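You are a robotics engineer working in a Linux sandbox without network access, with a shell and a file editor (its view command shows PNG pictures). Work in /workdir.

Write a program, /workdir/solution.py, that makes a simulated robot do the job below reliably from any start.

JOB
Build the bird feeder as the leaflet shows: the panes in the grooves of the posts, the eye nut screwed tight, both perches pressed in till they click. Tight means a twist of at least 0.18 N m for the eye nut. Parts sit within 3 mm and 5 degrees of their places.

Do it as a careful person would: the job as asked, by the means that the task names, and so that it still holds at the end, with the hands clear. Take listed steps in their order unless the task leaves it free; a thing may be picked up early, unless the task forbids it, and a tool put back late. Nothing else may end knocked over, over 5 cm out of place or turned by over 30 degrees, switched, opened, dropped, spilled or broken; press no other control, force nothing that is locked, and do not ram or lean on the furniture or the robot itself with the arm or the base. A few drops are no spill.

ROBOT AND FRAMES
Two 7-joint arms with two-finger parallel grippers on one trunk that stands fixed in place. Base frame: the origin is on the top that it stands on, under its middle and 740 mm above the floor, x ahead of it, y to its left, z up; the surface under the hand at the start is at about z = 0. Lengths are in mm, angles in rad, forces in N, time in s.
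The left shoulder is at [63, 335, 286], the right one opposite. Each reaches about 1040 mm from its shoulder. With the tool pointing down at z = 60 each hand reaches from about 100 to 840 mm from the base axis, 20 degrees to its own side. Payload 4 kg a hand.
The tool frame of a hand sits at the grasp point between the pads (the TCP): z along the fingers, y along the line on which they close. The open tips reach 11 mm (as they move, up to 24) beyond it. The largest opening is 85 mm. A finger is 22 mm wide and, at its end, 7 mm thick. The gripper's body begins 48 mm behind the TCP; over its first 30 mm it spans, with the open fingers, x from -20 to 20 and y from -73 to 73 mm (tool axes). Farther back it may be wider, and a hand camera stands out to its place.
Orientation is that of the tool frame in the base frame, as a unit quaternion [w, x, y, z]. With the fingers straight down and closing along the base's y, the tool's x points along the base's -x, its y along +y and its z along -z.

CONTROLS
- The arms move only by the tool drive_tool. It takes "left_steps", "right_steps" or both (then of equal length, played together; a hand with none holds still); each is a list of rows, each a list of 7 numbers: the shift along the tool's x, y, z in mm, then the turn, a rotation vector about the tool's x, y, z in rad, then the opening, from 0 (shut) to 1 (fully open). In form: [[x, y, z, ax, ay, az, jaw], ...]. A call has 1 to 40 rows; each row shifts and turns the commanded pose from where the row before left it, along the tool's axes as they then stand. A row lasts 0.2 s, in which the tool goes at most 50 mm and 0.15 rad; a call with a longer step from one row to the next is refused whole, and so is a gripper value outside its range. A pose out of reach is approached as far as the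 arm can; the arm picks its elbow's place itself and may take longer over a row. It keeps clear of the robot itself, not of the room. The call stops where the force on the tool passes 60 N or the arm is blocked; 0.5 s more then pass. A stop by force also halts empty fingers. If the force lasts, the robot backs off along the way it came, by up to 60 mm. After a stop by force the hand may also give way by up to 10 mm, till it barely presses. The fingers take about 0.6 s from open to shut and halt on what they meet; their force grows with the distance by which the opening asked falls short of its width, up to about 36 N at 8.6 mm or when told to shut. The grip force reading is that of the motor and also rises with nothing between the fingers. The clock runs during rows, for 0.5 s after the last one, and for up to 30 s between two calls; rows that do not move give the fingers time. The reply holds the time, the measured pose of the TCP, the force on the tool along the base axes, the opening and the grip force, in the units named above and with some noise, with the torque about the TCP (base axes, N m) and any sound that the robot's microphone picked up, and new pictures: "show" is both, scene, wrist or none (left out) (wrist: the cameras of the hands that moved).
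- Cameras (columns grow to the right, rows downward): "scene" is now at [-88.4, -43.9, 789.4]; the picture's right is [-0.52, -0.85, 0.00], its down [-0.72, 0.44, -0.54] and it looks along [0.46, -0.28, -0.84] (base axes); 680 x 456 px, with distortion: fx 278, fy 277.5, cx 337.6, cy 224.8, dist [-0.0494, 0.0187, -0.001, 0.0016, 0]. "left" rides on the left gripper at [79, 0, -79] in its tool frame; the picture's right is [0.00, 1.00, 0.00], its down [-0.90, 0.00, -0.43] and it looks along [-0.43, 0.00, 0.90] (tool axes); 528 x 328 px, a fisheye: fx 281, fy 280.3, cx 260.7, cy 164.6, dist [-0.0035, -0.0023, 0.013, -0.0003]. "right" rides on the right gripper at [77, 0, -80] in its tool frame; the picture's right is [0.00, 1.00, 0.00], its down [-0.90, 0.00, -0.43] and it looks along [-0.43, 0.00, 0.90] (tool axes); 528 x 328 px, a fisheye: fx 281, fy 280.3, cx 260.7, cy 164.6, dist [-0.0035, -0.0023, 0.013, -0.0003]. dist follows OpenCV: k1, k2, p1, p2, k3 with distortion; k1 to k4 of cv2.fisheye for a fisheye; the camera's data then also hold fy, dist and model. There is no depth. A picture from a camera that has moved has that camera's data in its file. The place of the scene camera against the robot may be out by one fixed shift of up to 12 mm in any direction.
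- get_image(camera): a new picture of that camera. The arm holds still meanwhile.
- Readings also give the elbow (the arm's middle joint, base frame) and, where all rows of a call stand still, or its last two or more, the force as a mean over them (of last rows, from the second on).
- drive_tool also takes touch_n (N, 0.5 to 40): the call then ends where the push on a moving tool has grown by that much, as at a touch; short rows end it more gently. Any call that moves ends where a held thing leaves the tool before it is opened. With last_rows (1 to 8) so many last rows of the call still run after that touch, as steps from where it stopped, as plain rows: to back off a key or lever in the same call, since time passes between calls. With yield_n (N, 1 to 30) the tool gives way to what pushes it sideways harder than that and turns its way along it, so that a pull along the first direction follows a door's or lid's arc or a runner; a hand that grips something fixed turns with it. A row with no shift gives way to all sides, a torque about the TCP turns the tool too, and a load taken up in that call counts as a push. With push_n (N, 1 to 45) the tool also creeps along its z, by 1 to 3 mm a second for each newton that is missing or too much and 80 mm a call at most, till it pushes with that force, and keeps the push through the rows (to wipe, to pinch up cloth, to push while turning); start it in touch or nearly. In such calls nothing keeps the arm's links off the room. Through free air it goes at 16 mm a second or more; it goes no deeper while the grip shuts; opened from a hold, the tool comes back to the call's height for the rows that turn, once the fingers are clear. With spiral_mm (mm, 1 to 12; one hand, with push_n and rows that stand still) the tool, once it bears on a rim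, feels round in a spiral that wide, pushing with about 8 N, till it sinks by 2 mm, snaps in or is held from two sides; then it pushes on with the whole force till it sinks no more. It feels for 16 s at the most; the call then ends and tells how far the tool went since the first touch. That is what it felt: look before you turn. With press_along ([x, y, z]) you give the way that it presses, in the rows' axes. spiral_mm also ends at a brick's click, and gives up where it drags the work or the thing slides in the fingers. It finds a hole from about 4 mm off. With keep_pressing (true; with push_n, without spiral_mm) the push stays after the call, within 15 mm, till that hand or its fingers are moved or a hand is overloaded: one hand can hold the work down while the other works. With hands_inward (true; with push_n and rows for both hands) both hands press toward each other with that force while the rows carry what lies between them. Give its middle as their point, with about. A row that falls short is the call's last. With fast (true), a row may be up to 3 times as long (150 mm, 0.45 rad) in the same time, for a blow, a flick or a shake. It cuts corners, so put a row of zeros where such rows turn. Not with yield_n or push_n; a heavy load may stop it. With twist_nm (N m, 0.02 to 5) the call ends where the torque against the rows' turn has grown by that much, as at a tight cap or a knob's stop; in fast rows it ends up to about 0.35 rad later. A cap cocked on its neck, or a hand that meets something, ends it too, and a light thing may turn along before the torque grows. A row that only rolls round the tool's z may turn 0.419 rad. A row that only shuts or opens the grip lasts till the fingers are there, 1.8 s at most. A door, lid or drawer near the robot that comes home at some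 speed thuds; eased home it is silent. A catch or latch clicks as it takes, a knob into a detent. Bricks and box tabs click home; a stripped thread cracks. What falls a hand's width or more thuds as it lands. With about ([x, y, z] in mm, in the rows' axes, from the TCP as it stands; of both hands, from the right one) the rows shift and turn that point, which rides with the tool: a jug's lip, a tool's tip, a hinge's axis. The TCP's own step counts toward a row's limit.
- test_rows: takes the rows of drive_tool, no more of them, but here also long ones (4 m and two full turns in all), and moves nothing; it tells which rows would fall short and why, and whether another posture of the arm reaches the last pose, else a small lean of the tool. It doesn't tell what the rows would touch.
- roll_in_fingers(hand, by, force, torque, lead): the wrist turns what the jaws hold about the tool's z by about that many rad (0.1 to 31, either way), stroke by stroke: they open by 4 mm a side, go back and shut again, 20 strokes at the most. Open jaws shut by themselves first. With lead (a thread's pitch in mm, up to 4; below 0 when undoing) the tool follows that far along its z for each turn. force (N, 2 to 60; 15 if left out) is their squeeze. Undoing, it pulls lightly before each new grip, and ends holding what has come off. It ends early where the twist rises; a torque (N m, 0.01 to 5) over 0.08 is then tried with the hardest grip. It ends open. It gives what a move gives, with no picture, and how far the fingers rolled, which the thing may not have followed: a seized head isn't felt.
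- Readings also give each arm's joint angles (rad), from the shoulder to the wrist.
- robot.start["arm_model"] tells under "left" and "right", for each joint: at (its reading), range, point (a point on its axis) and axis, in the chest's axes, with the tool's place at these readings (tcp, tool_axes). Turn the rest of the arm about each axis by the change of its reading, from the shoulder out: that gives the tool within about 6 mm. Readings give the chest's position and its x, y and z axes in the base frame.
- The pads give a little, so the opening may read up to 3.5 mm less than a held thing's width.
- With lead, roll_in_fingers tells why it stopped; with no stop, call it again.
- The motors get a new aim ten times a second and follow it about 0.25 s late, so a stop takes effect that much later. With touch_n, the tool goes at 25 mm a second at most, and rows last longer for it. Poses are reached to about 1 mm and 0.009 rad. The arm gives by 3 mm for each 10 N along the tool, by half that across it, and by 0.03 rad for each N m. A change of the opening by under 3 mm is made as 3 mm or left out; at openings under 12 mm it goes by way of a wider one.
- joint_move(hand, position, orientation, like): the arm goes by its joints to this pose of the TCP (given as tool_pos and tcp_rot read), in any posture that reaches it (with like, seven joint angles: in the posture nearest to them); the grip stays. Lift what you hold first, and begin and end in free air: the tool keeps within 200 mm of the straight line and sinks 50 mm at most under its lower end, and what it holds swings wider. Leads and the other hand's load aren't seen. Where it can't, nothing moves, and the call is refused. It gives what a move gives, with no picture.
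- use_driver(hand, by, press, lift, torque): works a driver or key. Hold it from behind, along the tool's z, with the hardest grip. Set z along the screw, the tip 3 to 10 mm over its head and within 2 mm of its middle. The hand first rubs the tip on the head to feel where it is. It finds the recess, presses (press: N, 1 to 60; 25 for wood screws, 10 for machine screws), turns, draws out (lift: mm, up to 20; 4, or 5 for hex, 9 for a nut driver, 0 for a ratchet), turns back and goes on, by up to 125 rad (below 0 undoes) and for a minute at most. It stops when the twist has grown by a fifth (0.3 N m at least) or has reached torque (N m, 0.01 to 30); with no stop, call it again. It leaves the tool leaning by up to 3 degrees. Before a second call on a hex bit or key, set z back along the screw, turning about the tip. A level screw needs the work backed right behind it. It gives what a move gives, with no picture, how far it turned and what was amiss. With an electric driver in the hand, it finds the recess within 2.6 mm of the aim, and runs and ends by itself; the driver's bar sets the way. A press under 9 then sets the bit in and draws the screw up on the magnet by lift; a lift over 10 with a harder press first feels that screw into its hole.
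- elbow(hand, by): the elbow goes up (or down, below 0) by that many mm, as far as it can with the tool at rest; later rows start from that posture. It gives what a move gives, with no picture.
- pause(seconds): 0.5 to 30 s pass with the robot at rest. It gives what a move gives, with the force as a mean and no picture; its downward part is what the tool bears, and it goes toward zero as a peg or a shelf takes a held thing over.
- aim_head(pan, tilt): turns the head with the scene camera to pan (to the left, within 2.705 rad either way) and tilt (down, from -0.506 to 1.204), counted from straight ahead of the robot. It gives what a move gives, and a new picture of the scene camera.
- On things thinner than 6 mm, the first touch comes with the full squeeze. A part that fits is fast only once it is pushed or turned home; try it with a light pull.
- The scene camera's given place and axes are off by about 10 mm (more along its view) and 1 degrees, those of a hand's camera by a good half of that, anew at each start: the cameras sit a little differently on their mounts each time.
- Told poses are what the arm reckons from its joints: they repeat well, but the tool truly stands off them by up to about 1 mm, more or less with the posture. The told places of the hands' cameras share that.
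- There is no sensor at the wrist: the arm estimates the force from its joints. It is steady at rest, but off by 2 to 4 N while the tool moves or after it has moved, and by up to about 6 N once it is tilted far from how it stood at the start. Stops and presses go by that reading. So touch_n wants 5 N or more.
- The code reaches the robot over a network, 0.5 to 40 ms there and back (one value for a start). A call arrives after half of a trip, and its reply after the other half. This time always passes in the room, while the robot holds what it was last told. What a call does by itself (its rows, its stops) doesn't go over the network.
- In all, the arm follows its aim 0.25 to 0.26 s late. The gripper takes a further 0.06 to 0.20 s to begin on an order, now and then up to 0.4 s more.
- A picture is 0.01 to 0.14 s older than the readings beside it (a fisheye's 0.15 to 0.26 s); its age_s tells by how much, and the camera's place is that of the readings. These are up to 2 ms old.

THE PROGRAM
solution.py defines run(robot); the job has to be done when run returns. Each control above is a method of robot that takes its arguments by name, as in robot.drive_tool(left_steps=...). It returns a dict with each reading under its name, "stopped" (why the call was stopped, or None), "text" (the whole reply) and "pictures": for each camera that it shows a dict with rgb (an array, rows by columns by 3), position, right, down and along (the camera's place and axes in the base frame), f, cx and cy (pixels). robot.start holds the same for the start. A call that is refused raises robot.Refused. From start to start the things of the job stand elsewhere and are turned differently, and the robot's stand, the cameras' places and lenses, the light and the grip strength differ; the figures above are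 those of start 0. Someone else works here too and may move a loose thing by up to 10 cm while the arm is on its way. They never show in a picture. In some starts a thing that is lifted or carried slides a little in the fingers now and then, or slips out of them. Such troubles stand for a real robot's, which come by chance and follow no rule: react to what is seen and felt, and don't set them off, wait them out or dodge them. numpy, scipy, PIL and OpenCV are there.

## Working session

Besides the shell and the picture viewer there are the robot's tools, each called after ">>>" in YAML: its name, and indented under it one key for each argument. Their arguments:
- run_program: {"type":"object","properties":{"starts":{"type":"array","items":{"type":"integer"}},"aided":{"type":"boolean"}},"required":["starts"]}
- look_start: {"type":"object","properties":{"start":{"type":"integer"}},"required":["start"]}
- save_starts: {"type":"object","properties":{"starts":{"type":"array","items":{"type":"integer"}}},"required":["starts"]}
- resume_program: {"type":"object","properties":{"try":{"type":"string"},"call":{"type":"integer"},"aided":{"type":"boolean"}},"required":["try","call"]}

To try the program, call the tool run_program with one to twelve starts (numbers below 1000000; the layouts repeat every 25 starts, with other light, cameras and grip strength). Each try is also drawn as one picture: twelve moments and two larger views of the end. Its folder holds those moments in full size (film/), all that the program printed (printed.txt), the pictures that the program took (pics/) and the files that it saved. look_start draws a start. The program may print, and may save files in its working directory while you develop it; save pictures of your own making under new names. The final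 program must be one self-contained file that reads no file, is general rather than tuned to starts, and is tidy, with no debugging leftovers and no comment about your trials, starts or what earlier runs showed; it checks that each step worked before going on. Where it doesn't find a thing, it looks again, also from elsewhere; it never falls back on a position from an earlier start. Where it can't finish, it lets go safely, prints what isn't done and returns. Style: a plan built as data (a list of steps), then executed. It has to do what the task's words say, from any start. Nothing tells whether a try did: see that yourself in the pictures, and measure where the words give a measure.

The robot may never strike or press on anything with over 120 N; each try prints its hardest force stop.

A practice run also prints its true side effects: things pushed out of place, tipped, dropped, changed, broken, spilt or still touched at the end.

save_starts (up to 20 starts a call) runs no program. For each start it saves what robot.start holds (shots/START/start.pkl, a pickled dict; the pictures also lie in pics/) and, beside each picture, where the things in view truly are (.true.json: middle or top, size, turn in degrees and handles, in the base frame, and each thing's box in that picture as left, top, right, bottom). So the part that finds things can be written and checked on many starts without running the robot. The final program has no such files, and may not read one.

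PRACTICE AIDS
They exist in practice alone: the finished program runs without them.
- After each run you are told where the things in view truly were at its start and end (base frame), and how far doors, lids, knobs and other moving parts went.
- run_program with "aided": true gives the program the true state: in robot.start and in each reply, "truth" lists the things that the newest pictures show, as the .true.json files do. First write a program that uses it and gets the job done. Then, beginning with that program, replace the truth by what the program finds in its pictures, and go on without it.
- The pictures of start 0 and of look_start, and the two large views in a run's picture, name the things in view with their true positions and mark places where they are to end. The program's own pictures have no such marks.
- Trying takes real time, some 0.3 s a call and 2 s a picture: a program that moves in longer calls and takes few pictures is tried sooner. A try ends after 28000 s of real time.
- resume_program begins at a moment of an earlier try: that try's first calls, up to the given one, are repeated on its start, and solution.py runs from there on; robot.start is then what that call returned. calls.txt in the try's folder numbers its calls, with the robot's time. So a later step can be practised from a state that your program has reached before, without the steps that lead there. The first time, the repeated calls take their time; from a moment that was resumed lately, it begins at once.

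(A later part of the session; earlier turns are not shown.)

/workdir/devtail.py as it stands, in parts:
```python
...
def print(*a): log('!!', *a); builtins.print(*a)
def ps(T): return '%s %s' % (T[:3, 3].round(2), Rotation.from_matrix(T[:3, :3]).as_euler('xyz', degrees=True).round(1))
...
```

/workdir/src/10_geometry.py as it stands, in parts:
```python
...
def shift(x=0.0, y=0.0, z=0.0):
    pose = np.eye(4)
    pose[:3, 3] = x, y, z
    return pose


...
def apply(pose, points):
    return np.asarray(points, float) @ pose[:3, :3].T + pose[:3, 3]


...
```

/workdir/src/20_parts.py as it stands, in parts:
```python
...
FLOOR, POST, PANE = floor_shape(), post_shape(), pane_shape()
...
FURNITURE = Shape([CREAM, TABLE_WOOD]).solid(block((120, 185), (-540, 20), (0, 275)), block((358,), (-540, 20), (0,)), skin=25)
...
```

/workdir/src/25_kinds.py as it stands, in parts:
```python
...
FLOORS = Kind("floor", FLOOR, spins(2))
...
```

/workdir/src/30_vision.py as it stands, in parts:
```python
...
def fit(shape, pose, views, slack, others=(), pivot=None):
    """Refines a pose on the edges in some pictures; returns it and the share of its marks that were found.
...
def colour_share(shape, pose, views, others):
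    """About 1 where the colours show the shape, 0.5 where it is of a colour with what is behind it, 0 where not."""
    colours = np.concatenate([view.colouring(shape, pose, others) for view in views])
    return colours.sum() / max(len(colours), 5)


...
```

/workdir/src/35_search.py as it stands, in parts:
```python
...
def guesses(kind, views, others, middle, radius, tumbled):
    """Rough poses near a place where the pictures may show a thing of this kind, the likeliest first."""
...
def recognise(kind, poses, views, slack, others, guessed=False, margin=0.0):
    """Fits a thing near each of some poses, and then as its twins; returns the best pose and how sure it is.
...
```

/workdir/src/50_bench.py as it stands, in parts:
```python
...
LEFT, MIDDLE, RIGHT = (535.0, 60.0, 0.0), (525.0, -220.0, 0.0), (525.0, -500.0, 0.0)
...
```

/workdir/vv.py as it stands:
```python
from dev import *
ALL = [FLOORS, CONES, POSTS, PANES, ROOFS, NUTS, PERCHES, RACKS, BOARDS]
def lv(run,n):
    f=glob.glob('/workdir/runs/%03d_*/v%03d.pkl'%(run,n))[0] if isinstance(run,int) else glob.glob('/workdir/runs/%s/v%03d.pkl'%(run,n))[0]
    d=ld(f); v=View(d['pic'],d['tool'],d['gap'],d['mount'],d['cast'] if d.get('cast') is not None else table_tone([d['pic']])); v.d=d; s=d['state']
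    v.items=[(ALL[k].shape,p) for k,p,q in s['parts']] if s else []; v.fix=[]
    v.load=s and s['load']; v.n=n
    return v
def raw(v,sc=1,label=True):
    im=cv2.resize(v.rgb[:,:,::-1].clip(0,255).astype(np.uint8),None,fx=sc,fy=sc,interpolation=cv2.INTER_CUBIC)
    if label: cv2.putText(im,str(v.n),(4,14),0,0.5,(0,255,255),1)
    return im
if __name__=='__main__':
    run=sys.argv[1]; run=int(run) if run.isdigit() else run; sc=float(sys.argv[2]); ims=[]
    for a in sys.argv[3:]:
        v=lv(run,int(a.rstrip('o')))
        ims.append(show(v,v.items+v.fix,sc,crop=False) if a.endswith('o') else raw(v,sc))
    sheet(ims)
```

>>> run_program:
  starts: [0,1,2,4]
  aided: true

```text
start 0: the program ran to its end; ended at 86 s after 38 calls; force stops 0; side effects: none; picture: runs/020_start0/film.png
truly, at the start (base frame, mm): bird feeder floor middle [519.0, -181.0, 101.0], turned 84.0 degrees; seed cone middle [637.0, -11.0, 28.0], turned 89.0 degrees; grooved post middle [640.0, -581.0, 76.0], turned 95.0 degrees; feeder pane middle [423.0, -441.0, 58.0], turned 95.0 degrees; grooved post middle [633.0, -516.0, 76.0], turned 95.0 degrees; feeder pane middle [434.0, -565.0, 58.0], turned 95.0 degrees; grooved post middle [627.0, -451.0, 76.0], turned -175.0 degrees; feeder pane middle [522.0, -432.0, 58.0], turned 95.0 degrees; grooved post middle [621.0, -387.0, 76.0], turned 5.0 degrees; feeder pane middle [534.0, -555.0, 58.0], turned 95.0 degrees; feeder roof middle [474.0, 121.0, 42.0], turned 89.0 degrees; eye nut middle [502.0, -20.0, 27.0], turned 89.0 degrees; round perch middle [605.0, 124.0, 21.0], turned 89.0 degrees; round perch middle [655.0, 123.0, 21.0], turned 89.0 degrees; cream parts board middle [533.0, 80.0, 11.0], turned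 89.0 degrees; cream parts board middle [526.0, -494.0, 13.0], turned 95.0 degrees
truly, at the end (base frame, mm): bird feeder floor middle [519.0, -181.0, 101.0], turned 84.0 degrees; seed cone middle [637.0, -11.0, 28.0], turned 89.0 degrees; grooved post middle [640.0, -581.0, 76.0], turned 95.0 degrees; feeder pane middle [423.0, -441.0, 58.0], turned 95.0 degrees; grooved post middle [633.0, -516.0, 76.0], turned 95.0 degrees; feeder pane middle [434.0, -565.0, 58.0], turned 95.0 degrees; grooved post middle [627.0, -451.0, 76.0], turned -175.0 degrees; feeder pane middle [522.0, -432.0, 58.0], turned 95.0 degrees; grooved post middle [621.0, -387.0, 76.0], turned 5.0 degrees; feeder pane middle [534.0, -555.0, 58.0], turned 95.0 degrees; feeder roof middle [474.0, 121.0, 42.0], turned 89.0 degrees; eye nut middle [502.0, -20.0, 27.0], turned 89.0 degrees; round perch middle [605.0, 124.0, 21.0], turned 89.0 degrees; round perch middle [655.0, 123.0, 21.0], turned 89.0 degrees; leaflet middle [250.0, -220.0, 133.0], turned 90.0 degrees; cream parts board middle [526.0, -494.0, 13.0], turned 95.0 degrees
find the floor: the floor is not clearly seen
find the floor: the floor is not clearly seen
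find the floor: the floor is not clearly seen
find the floor: the floor is not clearly seen
find the floor: the floor is not clearly seen
find the floor: the floor is not clearly seen
GAVE UP at 1 find the floor

start 1: the program ran to its end; ended at 958 s after 454 calls; force stops 0; side effects: none; picture: runs/020_start1/film.png
truly, at the start (base frame, mm): bird feeder floor middle [543.0, -229.0, 101.0], turned 95.0 degrees; seed cone middle [637.0, -48.0, 28.0], turned 87.0 degrees; grooved post middle [635.0, -613.0, 76.0], turned 90.0 degrees; feeder pane middle [432.0, -453.0, 58.0], turned 90.0 degrees; grooved post middle [635.0, -548.0, 76.0], turned 90.0 degrees; feeder pane middle [432.0, -577.0, 58.0], turned 90.0 degrees; grooved post middle [635.0, -483.0, 76.0], turned 180.0 degrees; feeder pane middle [532.0, -453.0, 58.0], turned 90.0 degrees; grooved post middle [635.0, -418.0, 76.0], turned 0.0 degrees; feeder pane middle [532.0, -577.0, 58.0], turned 90.0 degrees; feeder roof middle [480.0, 90.0, 42.0], turned 87.0 degrees; eye nut middle [502.0, -51.0, 27.0], turned 87.0 degrees; round perch middle [610.0, 88.0, 21.0], turned 87.0 degrees; round perch middle [660.0, 85.0, 21.0], turned 87.0 degrees; leaflet middle [255.0, -225.0, 133.0], turned 89.0 degrees; cream parts board middle [537.0, 47.0, 11.0], turned 87.0 degrees
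truly, at the end (base frame, mm): bird feeder floor middle [542.0, -233.0, 101.0], turned 93.0 degrees; seed cone middle [542.0, -234.0, 38.0], turned 176.0 degrees; grooved post middle [498.0, -282.0, 67.0], turned 3.0 degrees; feeder pane middle [588.0, -231.0, 80.0], turned -87.0 degrees; grooved post middle [591.0, -277.0, 67.0], turned 93.0 degrees; feeder pane middle [544.0, -280.0, 80.0], turned -177.0 degrees; grooved post middle [585.0, -185.0, 67.0], turned -176.0 degrees; feeder pane middle [539.0, -188.0, 80.0], turned -177.0 degrees; grooved post middle [493.0, -190.0, 67.0], turned -87.0 degrees; feeder pane middle [495.0, -237.0, 80.0], turned -87.0 degrees; feeder roof middle [542.0, -234.0, 161.0], turned 93.0 degrees; eye nut middle [542.0, -233.0, 214.0], turned 35.0 degrees; round perch middle [434.0, -239.0, 27.0], turned -87.0 degrees; round perch middle [661.0, 85.0, 21.0], turned 87.0 degrees; cream parts board middle [538.0, 47.0, 11.0], turned 87.0 degrees; scrap tray middle [280.0, 315.0, 23.0], turned 90.0 degrees
start the eye nut on the rod: the part slipped out of the fingers
screw the eye nut tight: the eye nut does not get tight
screw the eye nut tight: the eye nut does not get tight
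screw the eye nut tight: the eye nut does not seem to sit as it should
screw the eye nut tight: the eye nut does not get tight
screw the eye nut tight: the eye nut does not get tight
The eye nut took a twist of 0.45 N m.
lay perch 1 in its notches: the perch does not go in
lay perch 2 in its notches: the hand did not get where it was sent (stopped in row 14 (right hand): the arm was blocked (upper arm on something outside); the commanded pose is now the measured one)
lay perch 2 in its notches: the hand did not get where it was sent (stopped in row 2 (right hand): the arm was blocked (upper arm on something outside); the commanded pose is now the measured one)
lay perch 2 in its notches: the hand did not get where it was sent (stopped in row 2 (right hand): the arm was blocked (upper arm on something outside); the commanded pose is now the measured one)
lay perch 2 in its notches: the hand did not get where it was sent (stopped in row 2 (right hand): the arm was blocked (upper arm on something outside); the commanded pose is now the measured one)
lay perch 2 in its notches: the hand did not get where it was sent (stopped in row 2 (right hand): the arm was blocked (upper arm on something outside); the commanded pose is now the measured one)
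lay perch 2 in its notches: the hand did not get where it was sent (stopped in row 2 (right hand): the arm was blocked (upper arm on something outside); the commanded pose is now the measured one)
GAVE UP at 17 lay perch 2 in its notches

start 2: the program ran to its end; ended at 745 s after 334 calls; force stops 0; side effects: none; picture: runs/020_start2/film.png
truly, at the start (base frame, mm): bird feeder floor middle [512.0, -213.0, 101.0], turned 89.0 degrees; seed cone middle [639.0, -38.0, 28.0], turned 91.0 degrees; grooved post middle [621.0, -611.0, 76.0], turned 88.0 degrees; feeder pane middle [423.0, -445.0, 58.0], turned 88.0 degrees; grooved post middle [623.0, -546.0, 76.0], turned 88.0 degrees; feeder pane middle [419.0, -569.0, 58.0], turned 88.0 degrees; grooved post middle [625.0, -481.0, 76.0], turned 178.0 degrees; feeder pane middle [523.0, -448.0, 58.0], turned 88.0 degrees; grooved post middle [627.0, -416.0, 76.0], turned -2.0 degrees; feeder pane middle [519.0, -572.0, 58.0], turned 88.0 degrees; feeder roof middle [472.0, 89.0, 42.0], turned 91.0 degrees; eye nut middle [504.0, -50.0, 27.0], turned 91.0 degrees; round perch middle [603.0, 96.0, 21.0], turned 91.0 degrees; round perch middle [653.0, 97.0, 21.0], turned 91.0 degrees; cream parts board middle [533.0, 50.0, 11.0], turned 91.0 degrees; leaflet middle [244.0, -234.0, 133.0], turned 90.0 degrees
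truly, at the end (base frame, mm): bird feeder floor middle [511.0, -213.0, 101.0], turned 85.0 degrees; seed cone middle [511.0, -214.0, 38.0], turned 63.0 degrees; grooved post middle [553.0, -264.0, 67.0], turned 85.0 degrees; feeder pane middle [465.0, -210.0, 80.0], turned -95.0 degrees; grooved post middle [462.0, -256.0, 67.0], turned -5.0 degrees; feeder pane middle [507.0, -259.0, 80.0], turned 175.0 degrees; grooved post middle [561.0, -172.0, 67.0], turned 175.0 degrees; feeder pane middle [515.0, -168.0, 80.0], turned 175.0 degrees; grooved post middle [469.0, -164.0, 67.0], turned -95.0 degrees; feeder pane middle [557.0, -218.0, 80.0], turned -95.0 degrees; feeder roof middle [512.0, -213.0, 161.0], turned 85.0 degrees; eye nut middle [511.0, -213.0, 214.0], turned 17.0 degrees; round perch middle [619.0, -223.0, 27.0], turned 85.0 degrees; round perch middle [404.0, -204.0, 27.0], turned -95.0 degrees; leaflet middle [245.0, -235.0, 133.0], turned 90.0 degrees; scrap tray middle [280.0, 315.0, 23.0], turned 90.0 degrees
The eye nut took a twist of 0.45 N m.
END after call 333 cpu 49

start 4: the program ran to its end; ended at 452 s after 223 calls; force stops 0; side effects: none; picture: runs/020_start4/film.png
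truly, at the start (base frame, mm): bird feeder floor middle [505.0, -218.0, 101.0], turned 105.0 degrees; seed cone middle [634.0, -11.0, 28.0], turned 86.0 degrees; grooved post middle [626.0, -597.0, 76.0], turned 89.0 degrees; feeder pane middle [426.0, -434.0, 58.0], turned 89.0 degrees; grooved post middle [627.0, -532.0, 76.0], turned 89.0 degrees; feeder pane middle [424.0, -558.0, 58.0], turned 89.0 degrees; grooved post middle [628.0, -467.0, 76.0], turned 179.0 degrees; feeder pane middle [526.0, -436.0, 58.0], turned 89.0 degrees; grooved post middle [630.0, -402.0, 76.0], turned -1.0 degrees; feeder pane middle [524.0, -560.0, 58.0], turned 89.0 degrees; feeder roof middle [478.0, 129.0, 42.0], turned 86.0 degrees; eye nut middle [499.0, -13.0, 27.0], turned 86.0 degrees; round perch middle [609.0, 126.0, 21.0], turned 86.0 degrees; round perch middle [658.0, 123.0, 21.0], turned 86.0 degrees; cream parts board middle [523.0, -498.0, 13.0], turned 89.0 degrees; teal t-shirt middle [264.0, -746.0, 44.0], its own corners (two of the hem, then the upper outer ends) [[257.0, -748.0, 33.0], [251.0, -743.0, 7.0], [325.0, -756.0, 6.0], [181.0, -777.0, 6.0]], the middle of its top edge [262.0, -804.0, 7.0], 15% lying open
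truly, at the end (base frame, mm): bird feeder floor middle [511.0, -227.0, 101.0], turned 106.0 degrees; seed cone middle [511.0, -228.0, 38.0], turned -19.0 degrees; grooved post middle [480.0, -284.0, 68.0], turned 16.0 degrees; feeder pane middle [504.0, -380.0, 19.0], turned 52.0 degrees; grooved post middle [568.0, -259.0, 68.0], turned 107.0 degrees; feeder pane middle [468.0, -240.0, 80.0], turned -74.0 degrees; grooved post middle [542.0, -171.0, 68.0], turned -164.0 degrees; feeder pane middle [498.0, -184.0, 80.0], turned -164.0 degrees; grooved post middle [454.0, -196.0, 68.0], turned -74.0 degrees; feeder pane middle [555.0, -215.0, 80.0], turned 106.0 degrees; feeder roof middle [478.0, 129.0, 42.0], turned 86.0 degrees; eye nut middle [499.0, -13.0, 27.0], turned 86.0 degrees; round perch middle [609.0, 126.0, 21.0], turned 86.0 degrees; round perch middle [658.0, 123.0, 21.0], turned 86.0 degrees; leaflet middle [245.0, -246.0, 133.0], turned 91.0 degrees; scrap tray middle [280.0, 315.0, 23.0], turned 90.0 degrees
slide pane 2 into its grooves: the part slipped out of the fingers
slide pane 4 into its grooves: no grip fits the pane
slide pane 4 into its grooves: no grip fits the pane
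slide pane 4 into its grooves: no grip fits the pane
slide pane 4 into its grooves: no grip fits the pane
slide pane 4 into its grooves: no grip fits the pane
slide pane 4 into its grooves: no grip fits the pane
GAVE UP at 11 slide pane 4 into its grooves
```

```bash
cd /workdir; cut -c1-170 runs/020_start0/log.txt | head -30; python3 vv.py 020_start0 1 0 1 2 3 4 5
```

```text
STEP 0 move the left hand aside after call 0 t 0 cpu 1
STEP 1 find the floor after call 1 t 5.7 cpu 1
!! find the floor: the floor is not clearly seen
!! find the floor: the floor is not clearly seen
!! find the floor: the floor is not clearly seen
!! find the floor: the floor is not clearly seen
!! find the floor: the floor is not clearly seen
!! find the floor: the floor is not clearly seen
!! GAVE UP at 1 find the floor
```

View /workdir/v/a.png

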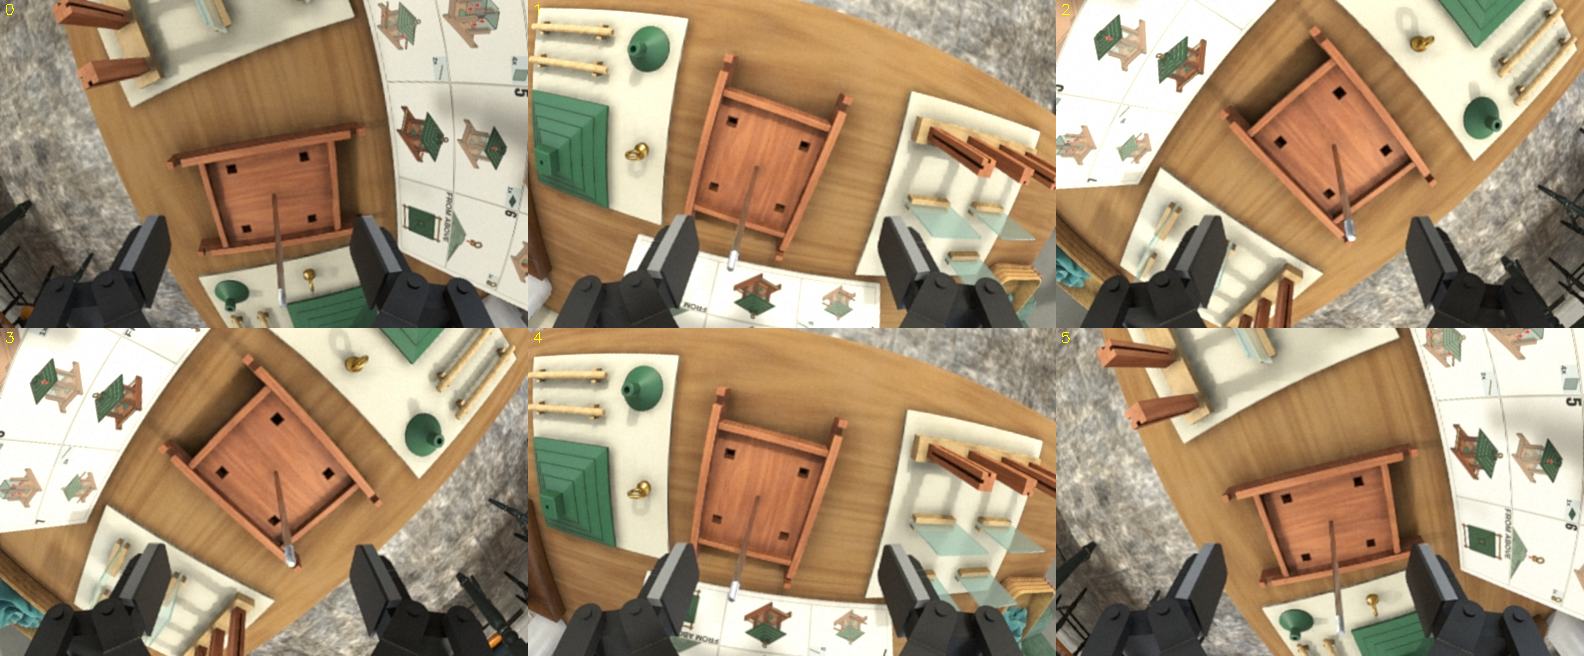

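```bash
cd /workdir && cat > t13.py <<'E'
from vv import *
for n in range(3):
    view=lv('020_start0',n); others=[(FURNITURE,np.eye(4))]
    for g in guesses(FLOORS,[view],others,np.array(MIDDLE),250,False):
        p,s=fit(FLOOR,g,[view],(5,5,8,.5,.5,3),others,shift(*apply(g,(0,0,100))))
        print(n,ps(g),'->',ps(p),round(s,2),round(colour_share(FLOOR,p,[view],others),2),recognise(FLOORS,[g],[view],(5,8,.5),others)[1])
E
python3 t13.py; sed -n '/^STEP 13/,$p' runs/020_start1/log.txt | cut -c1-175 | grep -v 'stroke False' | head -90
```

```text
0 [ 519.91 -182.84    0.  ] rpy [ 0.    0.   -5.86] -> [ 520.47 -178.39   -7.64] rpy [ 0.18  0.02 -6.15] 0.97 0.92 0.0
1 [ 518.29 -180.42    0.  ] rpy [  0.     0.   173.52] -> [ 514.35 -181.19   -7.75] rpy [ -0.03  -0.32 173.86] 0.99 0.94 0.0
2 [ 518.11 -183.94    0.  ] rpy [ 0.    0.   -5.95] -> [ 520.28 -185.44   -7.85] rpy [ 0.17 -0.24 -6.03] 0.98 0.95 0.0
STEP 13 start the eye nut on the rod after call 218 t 431.0 cpu 33
   grip 6.0 [501.81 -52.08  48.63] [179.9   0.1  87.5] [ 540.92 -230.83  236.85] [179.9  -0.1 -55.5] 0.0
   seen eye nut v[65] 0.84 moved [-0.28  0.05  0.03] [ 0.4 -0.  -0.2] -> [501.92 -51.85   8.66] [  0.5  -0.1 -92.7]
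   gripped 5.5 [-0.02  0.33 -0.34]
      [225 t443] stopped in row 5 (right hand): the held thing left the tool; the commanded pose is now the measured one
!! start the eye nut on the rod: the part slipped out of the fingers
   seen eye nut v[66, 67, 68] 0.00 moved [ 88.28 104.79  91.56] [-0.1 -0.  71.2] -> [ 538.22 -230.96  197.42] [ -0.2   0.1 122.7]
   seen eye nut v[66, 67, 68] 0.73 moved [-20.84 -23.7  -97.67] [-1.   3.6 20. ] -> [506.9  -65.46   8.07] [  -0.     3.8 -108.6]
   seen eye nut v[69, 70, 71] 0.80 moved [0.09 0.87 0.07] [ 0.4 -2.4  4.9] -> [507.7  -65.83   8.13] [   0.6    1.3 -103.7]
   grip 5.97 [507.09 -66.64  48.12] [179.4  -1.3  76.3] [ 540.92 -230.83  236.85] [179.9  -0.1 -55.5] 0.0
   seen eye nut v[72] 0.81 moved [0.95 0.02 0.08] [-0.2 -0.1  3.9] -> [507.49 -66.75   8.19] [  0.5   1.2 -99.8]
   gripped 5.5 [-0.29 -0.16  0.37]
   seen floor v[73] 0.81 moved [ 0.04 -0.04  0.23] [0.1 0.1 0. ] -> [ 541.05 -231.38    0.09] [-0.   0.1  4.5]
   held eye nut v[73] 0.81 moved [-0.9   0.18 -0.71] [-0.  -0.1 -0. ] -> [ 541.51 -231.16  214.46] [  0.2  -0.1 124.8] 3.7 2.7
   entered True 2.87 [-1.4  0.1  1.2]
   seen floor v[74] 0.82 moved [ 0.19  0.22 -0.12] [ 0.   0.  -0.1] -> [ 541.22 -231.15   -0.03] [0.  0.1 4.4]
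   seen eye nut v[74] 0.76 moved [-0.61 -0.06  0.69] [ 0.  -0.   0.3] -> [ 542.13 -230.58  200.33] [-0.3 -0.1 89.8]
   inspected 0.76 [  0.18  -0.84   3.36  -0.38   0.04 -34.42]
STEP 14 screw the eye nut tight after call 253 t 500.2 cpu 39
!! screw the eye nut tight: the eye nut does not get tight
   seen floor v[75] 0.71 moved [-0.29  0.38  0.03] [-0.1 -0.  -0.4] -> [ 540.9 -230.8    0. ] [-0.  0.  4.]
   seen eye nut v[75] 0.72 moved [2.13 0.78 1.56] [-0.3 -0.1  1. ] -> [ 541.05 -230.7   196.59] [  -0.2   -0.2 -113.9]
   inspected 0.72 [  0.05  -0.03  -0.41  -0.22   0.01 -57.55]
!! screw the eye nut tight: the eye nut does not get tight
   seen floor v[76] 0.75 moved [0.75 0.03 0.12] [ 0.1 -0.1  0.1] -> [ 541.64 -230.72    0.13] [ 0. -0.  4.]
   seen eye nut v[76] 0.58 moved [0.99 0.09 0.78] [ 0.3 -0.  -1.2] -> [ 539.88 -233.88  195.91] [   0.1   -0.4 -126.7]
   inspected 0.58 [  1.62  -3.14  -1.21  -0.2   -0.47 -70.38]
!! screw the eye nut tight: the eye nut does not seem to sit as it should
   seen floor v[77, 78, 79] 0.82 moved [-0.49  0.25 -0.06] [ 0.  -0.  -0.1] -> [ 541.13 -230.5     0.06] [ 0.  -0.   3.9]
   seen eye nut v[77, 78, 79] 0.85 moved [-3.51 -1.28  1.83] [-0.5 -0.3  2.2] -> [ 540.96 -230.29  197.71] [  -0.4   -0.8 -124.5]
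!! screw the eye nut tight: the eye nut does not get tight
   seen floor v[80] 0.80 moved [ 0.27 -0.33  0.04] [-0.   0.  -0.1] -> [ 541.43 -230.81    0.1 ] [-0.   0.   3.8]
   seen eye nut v[80] 0.79 moved [-1.46 -0.23  1.11] [-0.2 -0.1  0.6] -> [ 541.53 -230.52  196.14] [  -0.3   -0.5 -113.5]
   inspected 0.79 [ -0.13   0.17  -0.96  -0.48  -0.28 -57.04]
!! screw the eye nut tight: the eye nut does not get tight
   seen floor v[81] 0.73 moved [0.61 0.04 0.26] [ 0.1  0.  -0.1] -> [ 542.03 -230.73    0.36] [0.  0.  3.7]
   seen eye nut v[81] 0.74 moved [-2.17 -0.19  0.84] [-0.1 -0.1  2.4] -> [ 542.19 -230.47  196.08] [  -0.3   -0.5 -123.8]
   inspected 0.74 [ -0.29   0.22  -1.28  -0.49  -0.35 -67.17]
      [364 t741] stopped in row 4 (right hand): the torque grew by the amount asked; the commanded pose is now the measured one
   stroke True 237.23 -0.09 [ 0.17 -1.97 -2.58] [-0.2  1.1  2.6] 5.5
!! The eye nut took a twist of 0.45 N m.
   seen floor v[82] 0.75 moved [-0.64 -3.7  -0.56] [-0.  -0.  -0.5] -> [ 541.63 -234.46   -0.2 ] [0.  0.  3.2]
   seen eye nut v[82] 0.75 moved [-1.69 -2.69  1.16] [-0.3 -0.1  1.6] -> [ 541.85 -233.55  195.59] [  -0.1   -0.1 -144.6]
   inspected 0.75 [ -0.71   0.67  -1.21  -0.15  -0.07 -87.38]
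STEP 15 lay perch 1 in its notches after call 372 t 749.8 cpu 42
   grip 2.91 [609.89  76.7   39.25] [-180.    30.   -93.1] [ 423.19 -229.62   44.13] [146.3  25.6  77.1] 0.0
   seen perch v[83] 0.96 moved [0.56 0.34 0.11] [-0.  -0.7 -0.1] -> [610.21  88.81  19.39] [ 0.  -0.8 86.8]
   gripped 10.0 [-0.35 -0.65 -0.36]
   seen floor v[84] 0.86 moved [0.32 0.92 0.67] [-0.1 -0.2 -0.1] -> [ 541.9  -233.53    0.47] [-0.  -0.2  3.1]
   held perch v[84] 0.30 moved [0.71 0.02 2.08] [ 0.   0.7 -0. ] -> [ 432.65 -241.2    54.14] [ 30.2   0.5 -86.3] 5.9 1.7
   seen floor v[85] 0.86 moved [ 0.04  0.23 -0.05] [ 0.  0. -0.] -> [ 541.93 -233.3     0.43] [-0.  -0.1  3.1]
   held perch v[85] 0.32 moved [0.52 0.15 1.86] [0.  0.8 0. ] -> [ 432.61 -239.83   54.51] [ 30.2   0.6 -86.5] 5.5 5.6
   seen floor v[86] 0.85 moved [-0.02  0.08 -0.25] [-0. -0.  0.] -> [ 541.9  -233.22    0.18] [-0.  -0.2  3.1]
   held perch v[86] 0.33 moved [ 0.39 -0.07  1.93] [-0.   0.7 -0.1] -> [ 433.22 -239.48   53.87] [ 30.2   0.5 -86.5] 6.4 6.7
   seen floor v[87] 0.84 moved [ 0.03 -0.17 -0.01] [ 0.  0. -0.] -> [ 541.94 -233.39    0.16] [ 0.  -0.1  3.1]
   held perch v[87] 0.31 moved [ 0.42 -0.1   2.14] [-0.   0.8  0. ] -> [ 433.05 -239.25   53.93] [ 30.1   0.5 -86.5] 6.3 1.5
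   seen floor v[88] 0.83 moved [-0.05 -0.01 -0.08] [-0.   0.  -0.1] -> [ 541.89 -233.4     0.09] [-0.  -0.1  3. ]
   held perch v[88] 0.30 moved [0.6  0.07 1.91] [ 0.   0.7 -0. ] -> [ 433.55 -239.69   54.31] [ 30.2   0.5 -86.5] 4.5 2.0
   seen floor v[89] 0.86 moved [0.13 0.03 0.04] [ 0. -0.  0.] -> [ 542.02 -233.37    0.13] [-0.  -0.1  3.1]
   held perch v[89] 0.31 moved [0.52 0.02 1.79] [ 0.   0.8 -0. ] -> [ 432.73 -239.44   54.29] [ 30.2   0.6 -86.5] 6.6 2.3
   seen floor v[90] 0.86 moved [ 0.01 -0.04  0.4 ] [ 0. -0.  0.] -> [ 542.03 -233.41    0.53] [-0.  -0.1  3.1]
   held perch v[90] 0.28 moved [0.45 0.23 2.47] [0.  0.7 0.1] -> [ 433.64 -239.46   55.05] [ 30.3   0.7 -86.8] 5.2 4.9
   seen floor v[91] 0.82 moved [-0.06 -0.12 -0.16] [ 0. -0. -0.] -> [ 541.98 -233.53    0.36] [ 0.  -0.2  3. ]
   held perch v[91] 0.30 moved [-3.94 -0.31  3.82] [-0.   1.2 -0.1] -> [ 431.88 -235.53   56.65] [ 30.2   1.2 -86.6] 1.4 3.2
   seen floor v[92] 0.84 moved [-0.06 -0.15 -0.03] [-0.  0. -0.] -> [ 541.93 -233.69    0.33] [ 0.  -0.1  3. ]
   held perch v[92] 0.25 moved [-2.59 -0.32  4.91] [-0.   2.1 -0. ] -> [ 430.98 -236.7    57.18] [ 30.3   1.9 -86.1] -0.3 1.9
   seen floor v[93] 0.84 moved [-0.09  0.18 -0.04] [-0. -0.  0.] -> [ 541.83 -233.51    0.29] [-0.  -0.2  3.1]
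   held perch v[93] 0.32 moved [ 0.7  -0.1   1.97] [-0.   0.7  0. ] -> [ 433.46 -239.68   54.85] [ 30.2   0.6 -86.4] 5.4 4.7
   seen floor v[94] 0.85 moved [0.02 0.05 0.04] [0. 0. 0.] -> [ 541.85 -233.46    0.33] [ 0.  -0.1  3.1]
   held perch v[94] 0.29 moved [ 0.65 -0.07  2.04] [-0.   0.8  0. ] -> [ 433.15 -239.52   54.63] [ 30.2   0.7 -86.4] 5.0 4.2
   seen floor v[95] 0.83 moved [-0.01  0.14  0.05] [-0. -0. -0.] -> [ 541.84 -233.32    0.38] [-0.  -0.1  3.1]
   held perch v[95] 0.32 moved [ 0.44 -0.04  2.  ] [-0.   0.8  0. ] -> [ 432.48 -239.61   54.71] [ 30.2   0.7 -86.4] 5.7 1.7
!! lay perch 1 in its notches: the perch does not go in
   seen board with the rack v[96] 0.94 moved [0.54 0.04 0.15] [-0.  -0.1 -0. ] -> [ 530.34 -515.71    0.36] [-0. -0.  0.]
   held perch v[96] 0.83 moved [ 0.76 -0.18  0.81] [-0.   1.1  0.2] -> [ 529.58 -514.59   44.52] [-0.   1.2 90.2] 6.0 5.9
   entered True 0.31 [ 0.4 -0.1  2.2]
   lowered 0.31 [ 0.4 -0.1  2.1]
   grip 2.97 [ 530.34 -527.2    48.65] [-180.   30.  -90.] [ 423.31 -228.09   44.43] [146.2  25.6  76.9] 0.0
   seen perch v[97] 0.72 moved [-0.46  0.28 -0.03] [ 0.   0.3 -0.3] -> [ 530.05 -516.14   28.63] [-0.   0.3 89.7]
   gripped 10.0 [ 0.06  0.19 -0.18]
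   seen floor v[98] 0.86 moved [ 0.1  -0.14 -0.04] [-0. -0. -0.] -> [ 541.94 -233.46    0.34] [-0.  -0.1  3. ]
   held perch v[98] 0.40 moved [ 0.29 -0.03  0.24] [-0.  -0.1 -0. ] -> [ 434.13 -239.4    53.38] [ 30.  -0. -87.] 7.2 7.1
   seen floor v[99] 0.84 moved [-0.05  0.08  0.03] [ 0. -0.  0.] -> [ 541.89 -233.39    0.37] [-0.  -0.1  3.1]
   held perch v[99] 0.38 moved [ 0.24 -0.16  0.33] [-0.  -0.3 -0. ] -> [ 433.77 -239.65   53.09] [ 30.   -0.1 -87.1] 7.4 7.2
   seen floor v[100] 0.85 moved [-0.03 -0.07 -0.02] [-0.  0. -0.] -> [ 541.86 -233.46    0.35] [-0.  -0.1  3. ]
   held perch v[100] 0.38 moved [ 0.27 -0.1   0.44] [-0.  -0.2 -0. ] -> [ 433.96 -239.09   53.21] [ 30.   -0.1 -87.1] 7.0 6.9
   seen floor v[101] 0.86 moved [ 0.01  0.23 -0.02] [0.1 0.  0. ] -> [ 541.85 -233.23    0.34] [ 0.  -0.1  3.1]
   held perch v[101] 0.38 moved [ 0.21 -0.12  0.05] [-0.  -0.1  0.1] -> [ 433.96 -239.74   53.09] [ 30.1  -0.1 -87. ] 6.9 6.8
   seen floor v[102] 0.83 moved [ 0.06 -0.11 -0.01] [-0. -0.  0.] -> [ 541.92 -233.33    0.33] [-0.  -0.2  3.1]
   held perch v[102] 0.38 moved [ 0.22 -0.03 -0.04] [-0.  -0.1  0. ] -> [ 433.63 -238.81   53.57] [ 30.2  -0.  -86.9] 7.0 7.0
```

```bash
cd /workdir && sed -n '/^STEP 14/,/^STEP 15/p' runs/020_start1/log.txt | grep -E 'stroke|!!' | cut -c1-100; sed -n '/^STEP 15/,$p' runs/020_start1/log.txt | tail -22 | cut -c1-200; python3 vv.py 020_start1 1.5 84 84o 98 98o
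```

```text
   stroke False 90.32 -0.01 [-0.22  2.15 -1.13] [-1.9  1.   9.2] 5.5
   stroke False 90.0 0.08 [ 1.68  0.25 -2.13] [2.8 4.2 6.7] 5.5
   stroke False 89.84 0.0 [-1.42 -3.25 -3.03] [ 0.  -1.6  7.5] 5.5
   stroke False 90.32 0.12 [-0.72 -1.75 -3.33] [-3.8 -3.   9.8] 5.5
   stroke False 89.68 0.21 [ 0.08 -0.15 -3.63] [-1.8 -2.4 10.5] 5.5
   stroke False 83.84 0.05 [ 0.08 -0.15 -3.63] [-4.3 -2.6 15.9] 5.5
   stroke False 77.82 0.13 [-0.12 -0.05 -3.63] [-4.8 -3.  15.7] 5.5
   stroke False 71.7 0.14 [-0.22  0.05 -3.63] [-4.5 -2.6 16. ] 5.5
   stroke False 65.92 0.0 [-0.32  0.05 -3.63] [-4.7 -3.1 16.3] 5.5
!! screw the eye nut tight: the eye nut does not get tight
   stroke False 90.65 0.16 [ 0.4   1.9  -0.59] [-1.6  3.9  7.9] 5.5
   stroke False 84.41 0.08 [ 0.5   1.9  -0.69] [-2.   4.3 13.7] 5.5
   stroke False 78.55 0.09 [ 0.6   1.9  -0.69] [-2.4  2.3 15.4] 5.5
   stroke False 72.5 0.09 [ 0.7   1.9  -0.69] [-2.   1.3 15.9] 5.5
   stroke False 66.43 0.16 [ 0.8   1.8  -0.79] [-1.6  2.5 16.5] 5.5
   stroke False 60.26 0.12 [ 0.9   1.7  -0.79] [-2.3  2.9 16.1] 5.5
   stroke False 54.41 0.15 [ 0.9   1.9  -0.59] [-1.8  2.  15.1] 5.5
!! screw the eye nut tight: the eye nut does not get tight
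!! screw the eye nut tight: the eye nut does not seem to sit as it should
   stroke False 90.0 0.3 [ 0.57  0.9  -0.  ] [-2.2  1.5  9.8] 5.5
   stroke False 84.32 0.23 [ 0.57  0.8  -0.1 ] [-4.1  0.3 14.9] 5.5
   stroke False 78.07 0.2 [ 0.57  0.8  -0.1 ] [-3.9 -0.2 16.5] 5.5
   stroke False 72.18 0.11 [ 0.57  0.7  -0.1 ] [-2.2  0.2 15.6] 5.5
   stroke False 66.17 0.24 [ 0.57  0.7  -0.1 ] [-2.7  1.4 15.6] 5.5
   stroke False 60.0 0.18 [ 0.57  0.7  -0.2 ] [-4.2  0.8 16.7] 5.5
   stroke False 54.0 0.1 [ 0.67  0.7  -0.2 ] [-3.7  1.6 15.9] 5.5
   stroke False 228.31 0.03 [ 0.97  0.6  -2.2 ] [ 0.1  1.9 15. ] 5.5
   stroke False 222.2 -0.05 [ 0.97  0.6  -2.2 ] [-0.6  1.2 16.7] 5.5
   stroke False 216.11 -0.04 [ 0.97  0.6  -2.3 ] [-1.7  1.1 16.2] 5.5
   stroke False 90.32 0.17 [ 1.07  0.6  -2.6 ] [-0.6  1.4  9.1] 5.5
   stroke False 84.16 0.04 [ 0.97  0.6  -2.6 ] [-1.2  0.7 16.4] 5.5
   stroke False 78.3 0.06 [ 1.07  0.6  -2.6 ] [-1.6 -0.1 16. ] 5.5
   stroke False 71.86 0.07 [ 1.07  0.6  -2.6 ] [-0.6  0.6 16.4] 5.5
   stroke False 65.92 0.1 [ 1.07  0.6  -2.7 ] [-2.2  0.9 15.5] 5.5
!! screw the eye nut tight: the eye nut does not get tight
   stroke False 90.4 0.2 [ 0.47  1.41 -1.14] [-1.9  1.5  9.5] 5.5
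   stroke False 84.16 0.23 [ 0.47  1.41 -1.24] [-2.9 -0.1 14.2] 5.5
   stroke False 78.07 0.18 [ 0.57  1.41 -1.24] [-3.  -0.3 16.4] 5.5
   stroke False 72.02 0.24 [ 0.57  1.41 -1.24] [-3.1  1.3 17.2] 5.5
   stroke False 66.17 0.24 [ 0.67  1.31 -1.34] [-4.1  2.1 17.5] 5.5
   stroke False 60.26 0.2 [ 0.67  1.31 -1.34] [-3.4  1.7 15.3] 5.5
   stroke False 54.1 0.21 [ 0.67  1.31 -1.34] [-3.1  0.5 14.1] 5.5
!! screw the eye nut tight: the eye nut does not get tight
   stroke False 90.08 0.13 [ 0.27  1.53 -0.08] [0.  2.3 8.6] 5.5
   stroke False 90.4 0.05 [ 1.07 -0.07 -2.48] [2.  1.3 9.4] 5.5
   stroke True 237.23 -0.09 [ 0.17 -1.97 -2.58] [-0.2  1.1  2.6] 5.5
   stroke False 232.1 0.4 [ 0.27 -1.97 -2.68] [-3.3 -0.9 13. ] 5.5
   stroke False 226.41 0.48 [ 0.37 -2.07 -2.68] [-2.4  0.2 16.5] 6.0
   stroke False 220.39 0.42 [ 0.37 -2.07 -2.78] [-2.5 -1.9 15.8] 6.0
   stroke False 214.33 0.45 [ 0.37 -2.17 -2.78] [-2.9 -2.6 16.4] 6.0
!! The eye nut took a twist of 0.45 N m.
STEP 17 lay perch 2 in its notches after call 446 t 916.9 cpu 61
   grip 3.02 [662.66  26.55  39.98] [-155.1  -52.1   66.7] [ 652.99 -287.24   47.15] [-180.   -55.    93.1] 6.0
      [447 t925] stops so far: 1 | stopped in row 14 (right hand): the arm was blocked (upper arm on something outside); the commanded pose is now the measured one
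!! lay perch 2 in its notches: the hand did not get where it was sent (stopped in row 14 (right hand): the arm was blocked (upper arm on something outside); the commanded pose is now the measured one)
   grip 3.02 [662.66  26.55  39.98] [-155.1  -52.1   66.7] [ 652.99 -287.24   47.15] [-180.   -55.    93.1] 6.0
      [448 t931] stops so far: 2 | stopped in row 2 (right hand): the arm was blocked (upper arm on something outside); the commanded pose is now the measured one
!! lay perch 2 in its notches: the hand did not get where it was sent (stopped in row 2 (right hand): the arm was blocked (upper arm on something outside); the commanded pose is now the measured one)
   grip 3.02 [662.66  26.55  39.98] [-155.1  -52.1   66.7] [ 652.99 -287.24   47.15] [-180.   -55.    93.1] 6.0
      [449 t937] stops so far: 3 | stopped in row 2 (right hand): the arm was blocked (upper arm on something outside); the commanded pose is now the measured one
!! lay perch 2 in its notches: the hand did not get where it was sent (stopped in row 2 (right hand): the arm was blocked (upper arm on something outside); the commanded pose is now the measured one)
   grip 3.02 [662.66  26.55  39.98] [-155.1  -52.1   66.7] [ 652.99 -287.24   47.15] [-180.   -55.    93.1] 6.0
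      [450 t943] stops so far: 4 | stopped in row 2 (right hand): the arm was blocked (upper arm on something outside); the commanded pose is now the measured one
!! lay perch 2 in its notches: the hand did not get where it was sent (stopped in row 2 (right hand): the arm was blocked (upper arm on something outside); the commanded pose is now the measured one)
   grip 3.02 [662.66  26.55  39.98] [-155.1  -52.1   66.7] [ 652.99 -287.24   47.15] [-180.   -55.    93.1] 6.0
      [451 t949] stops so far: 5 | stopped in row 2 (right hand): the arm was blocked (upper arm on something outside); the commanded pose is now the measured one
!! lay perch 2 in its notches: the hand did not get where it was sent (stopped in row 2 (right hand): the arm was blocked (upper arm on something outside); the commanded pose is now the measured one)
   grip 3.02 [662.66  26.55  39.98] [-155.1  -52.1   66.7] [ 652.99 -287.24   47.15] [-180.   -55.    93.1] 6.0
      [452 t955] stops so far: 6 | stopped in row 2 (right hand): the arm was blocked (upper arm on something outside); the commanded pose is now the measured one
!! lay perch 2 in its notches: the hand did not get where it was sent (stopped in row 2 (right hand): the arm was blocked (upper arm on something outside); the commanded pose is now the measured one)
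!! GAVE UP at 17 lay perch 2 in its notches
      [453 t956] stops so far: 6
      [454 t958] stops so far: 6
```

View /workdir/v/a.png

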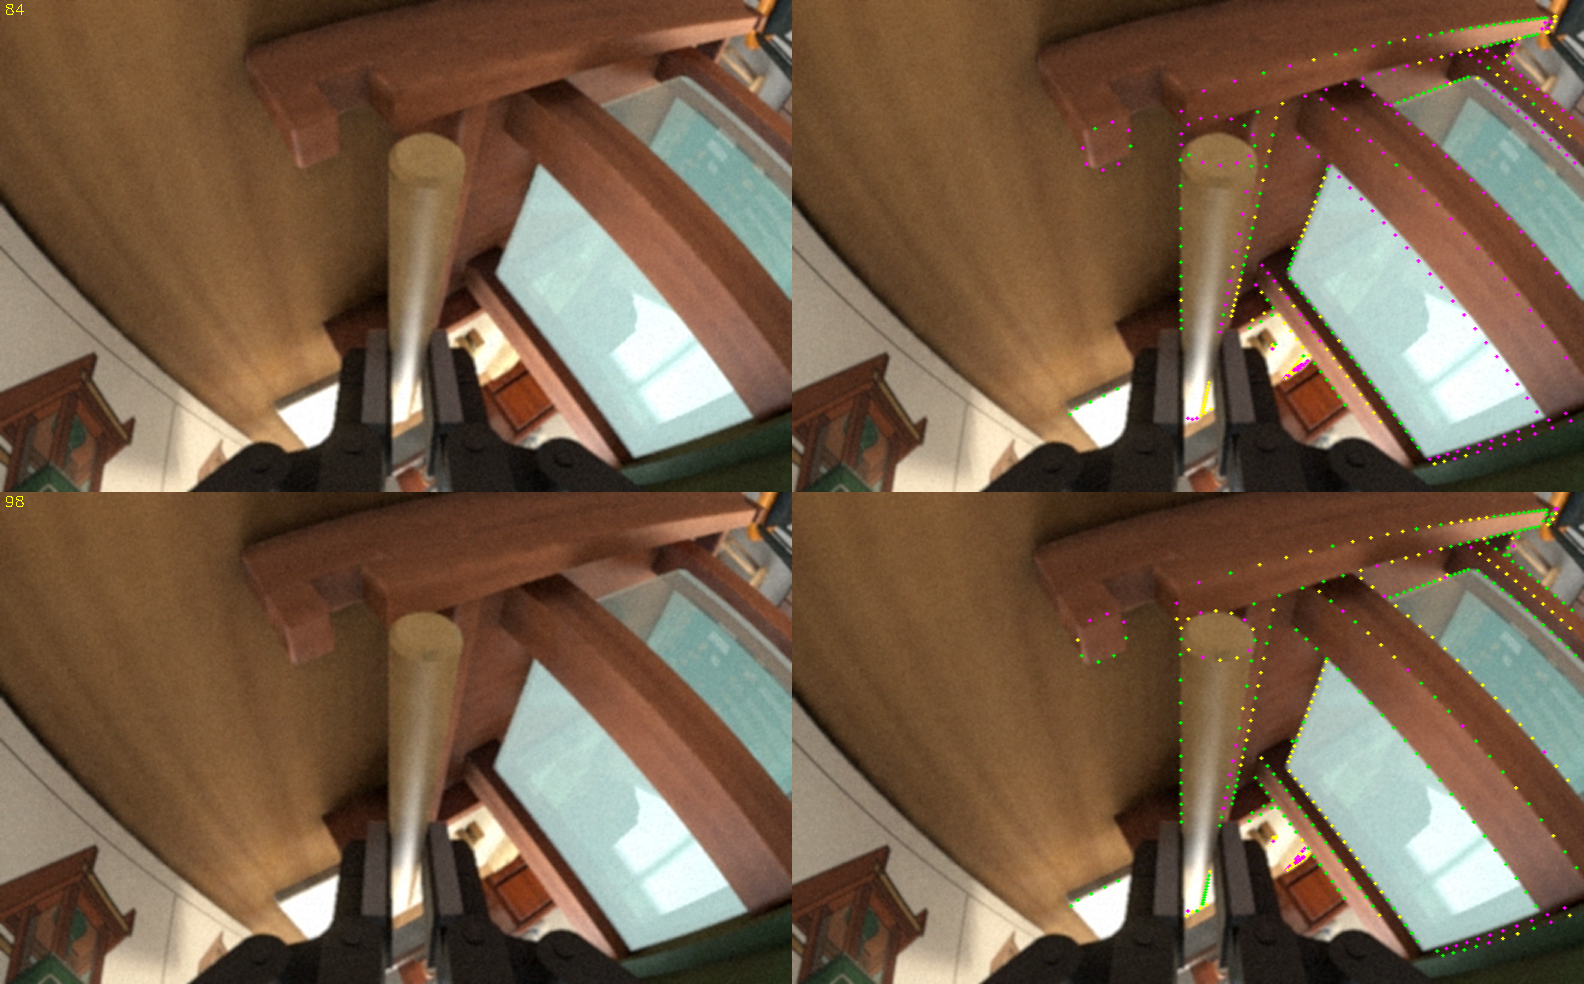

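```bash
cd /workdir && ls runs/020_start1 | grep -v '^v[0-9]' | tr '\n' ' '; sed -n '272,282p' runs/020_start1/calls.txt | cut -c1-260; sed -n '446,449p' runs/020_start1/calls.txt | cut -c1-200; ls runs/020_start1/film; python3 - <<'E'
from vv import *
import glob
n=max(int(f[-7:-4]) for f in glob.glob('runs/020_start1/v*.pkl'))
for k in (n-1,n):
    v=lv('020_start1',k); print(k,ps(v.tool),v.d['call'])
print([t for t in v.d['truth'] if 'leaf' in str(t)])
E
```

```text
calls.txt film film.png log.txt pics printed.txt s00.pkl s01.pkl s02.pkl s03.pkl s04.pkl s05.pkl s06.pkl s07.pkl s08.pkl s09.pkl s10.pkl s11.pkl s12.pkl s13.pkl s14.pkl s15.pkl s16.pkl s17.pkl solution.py 272 569.8 s drive_tool
273 576.3 s drive_tool
274 577.3 s drive_tool
275 578.2 s drive_tool
276 579.1 s drive_tool
277 580.0 s drive_tool
278 581.6 s drive_tool
279 586.9 s drive_tool
280 588.0 s drive_tool
281 589.0 s drive_tool
282 590.3 s drive_tool
446 916.9 s drive_tool
447 925.4 s drive_tool
448 931.2 s drive_tool
449 937.0 s drive_tool
00_0s.png
01_39s.png
02_65s.png
03_123s.png
04_175s.png
05_216s.png
06_304s.png
07_378s.png
08_528s.png
09_733s.png
10_821s.png
11_958s.png
105 [ 435.8 -263.4  238.3] rpy [-179.85   -0.65   93.  ] 446
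106 [671.  -15.1  93.9] rpy [-158.02  -52.41   68.81] 453
[]
```

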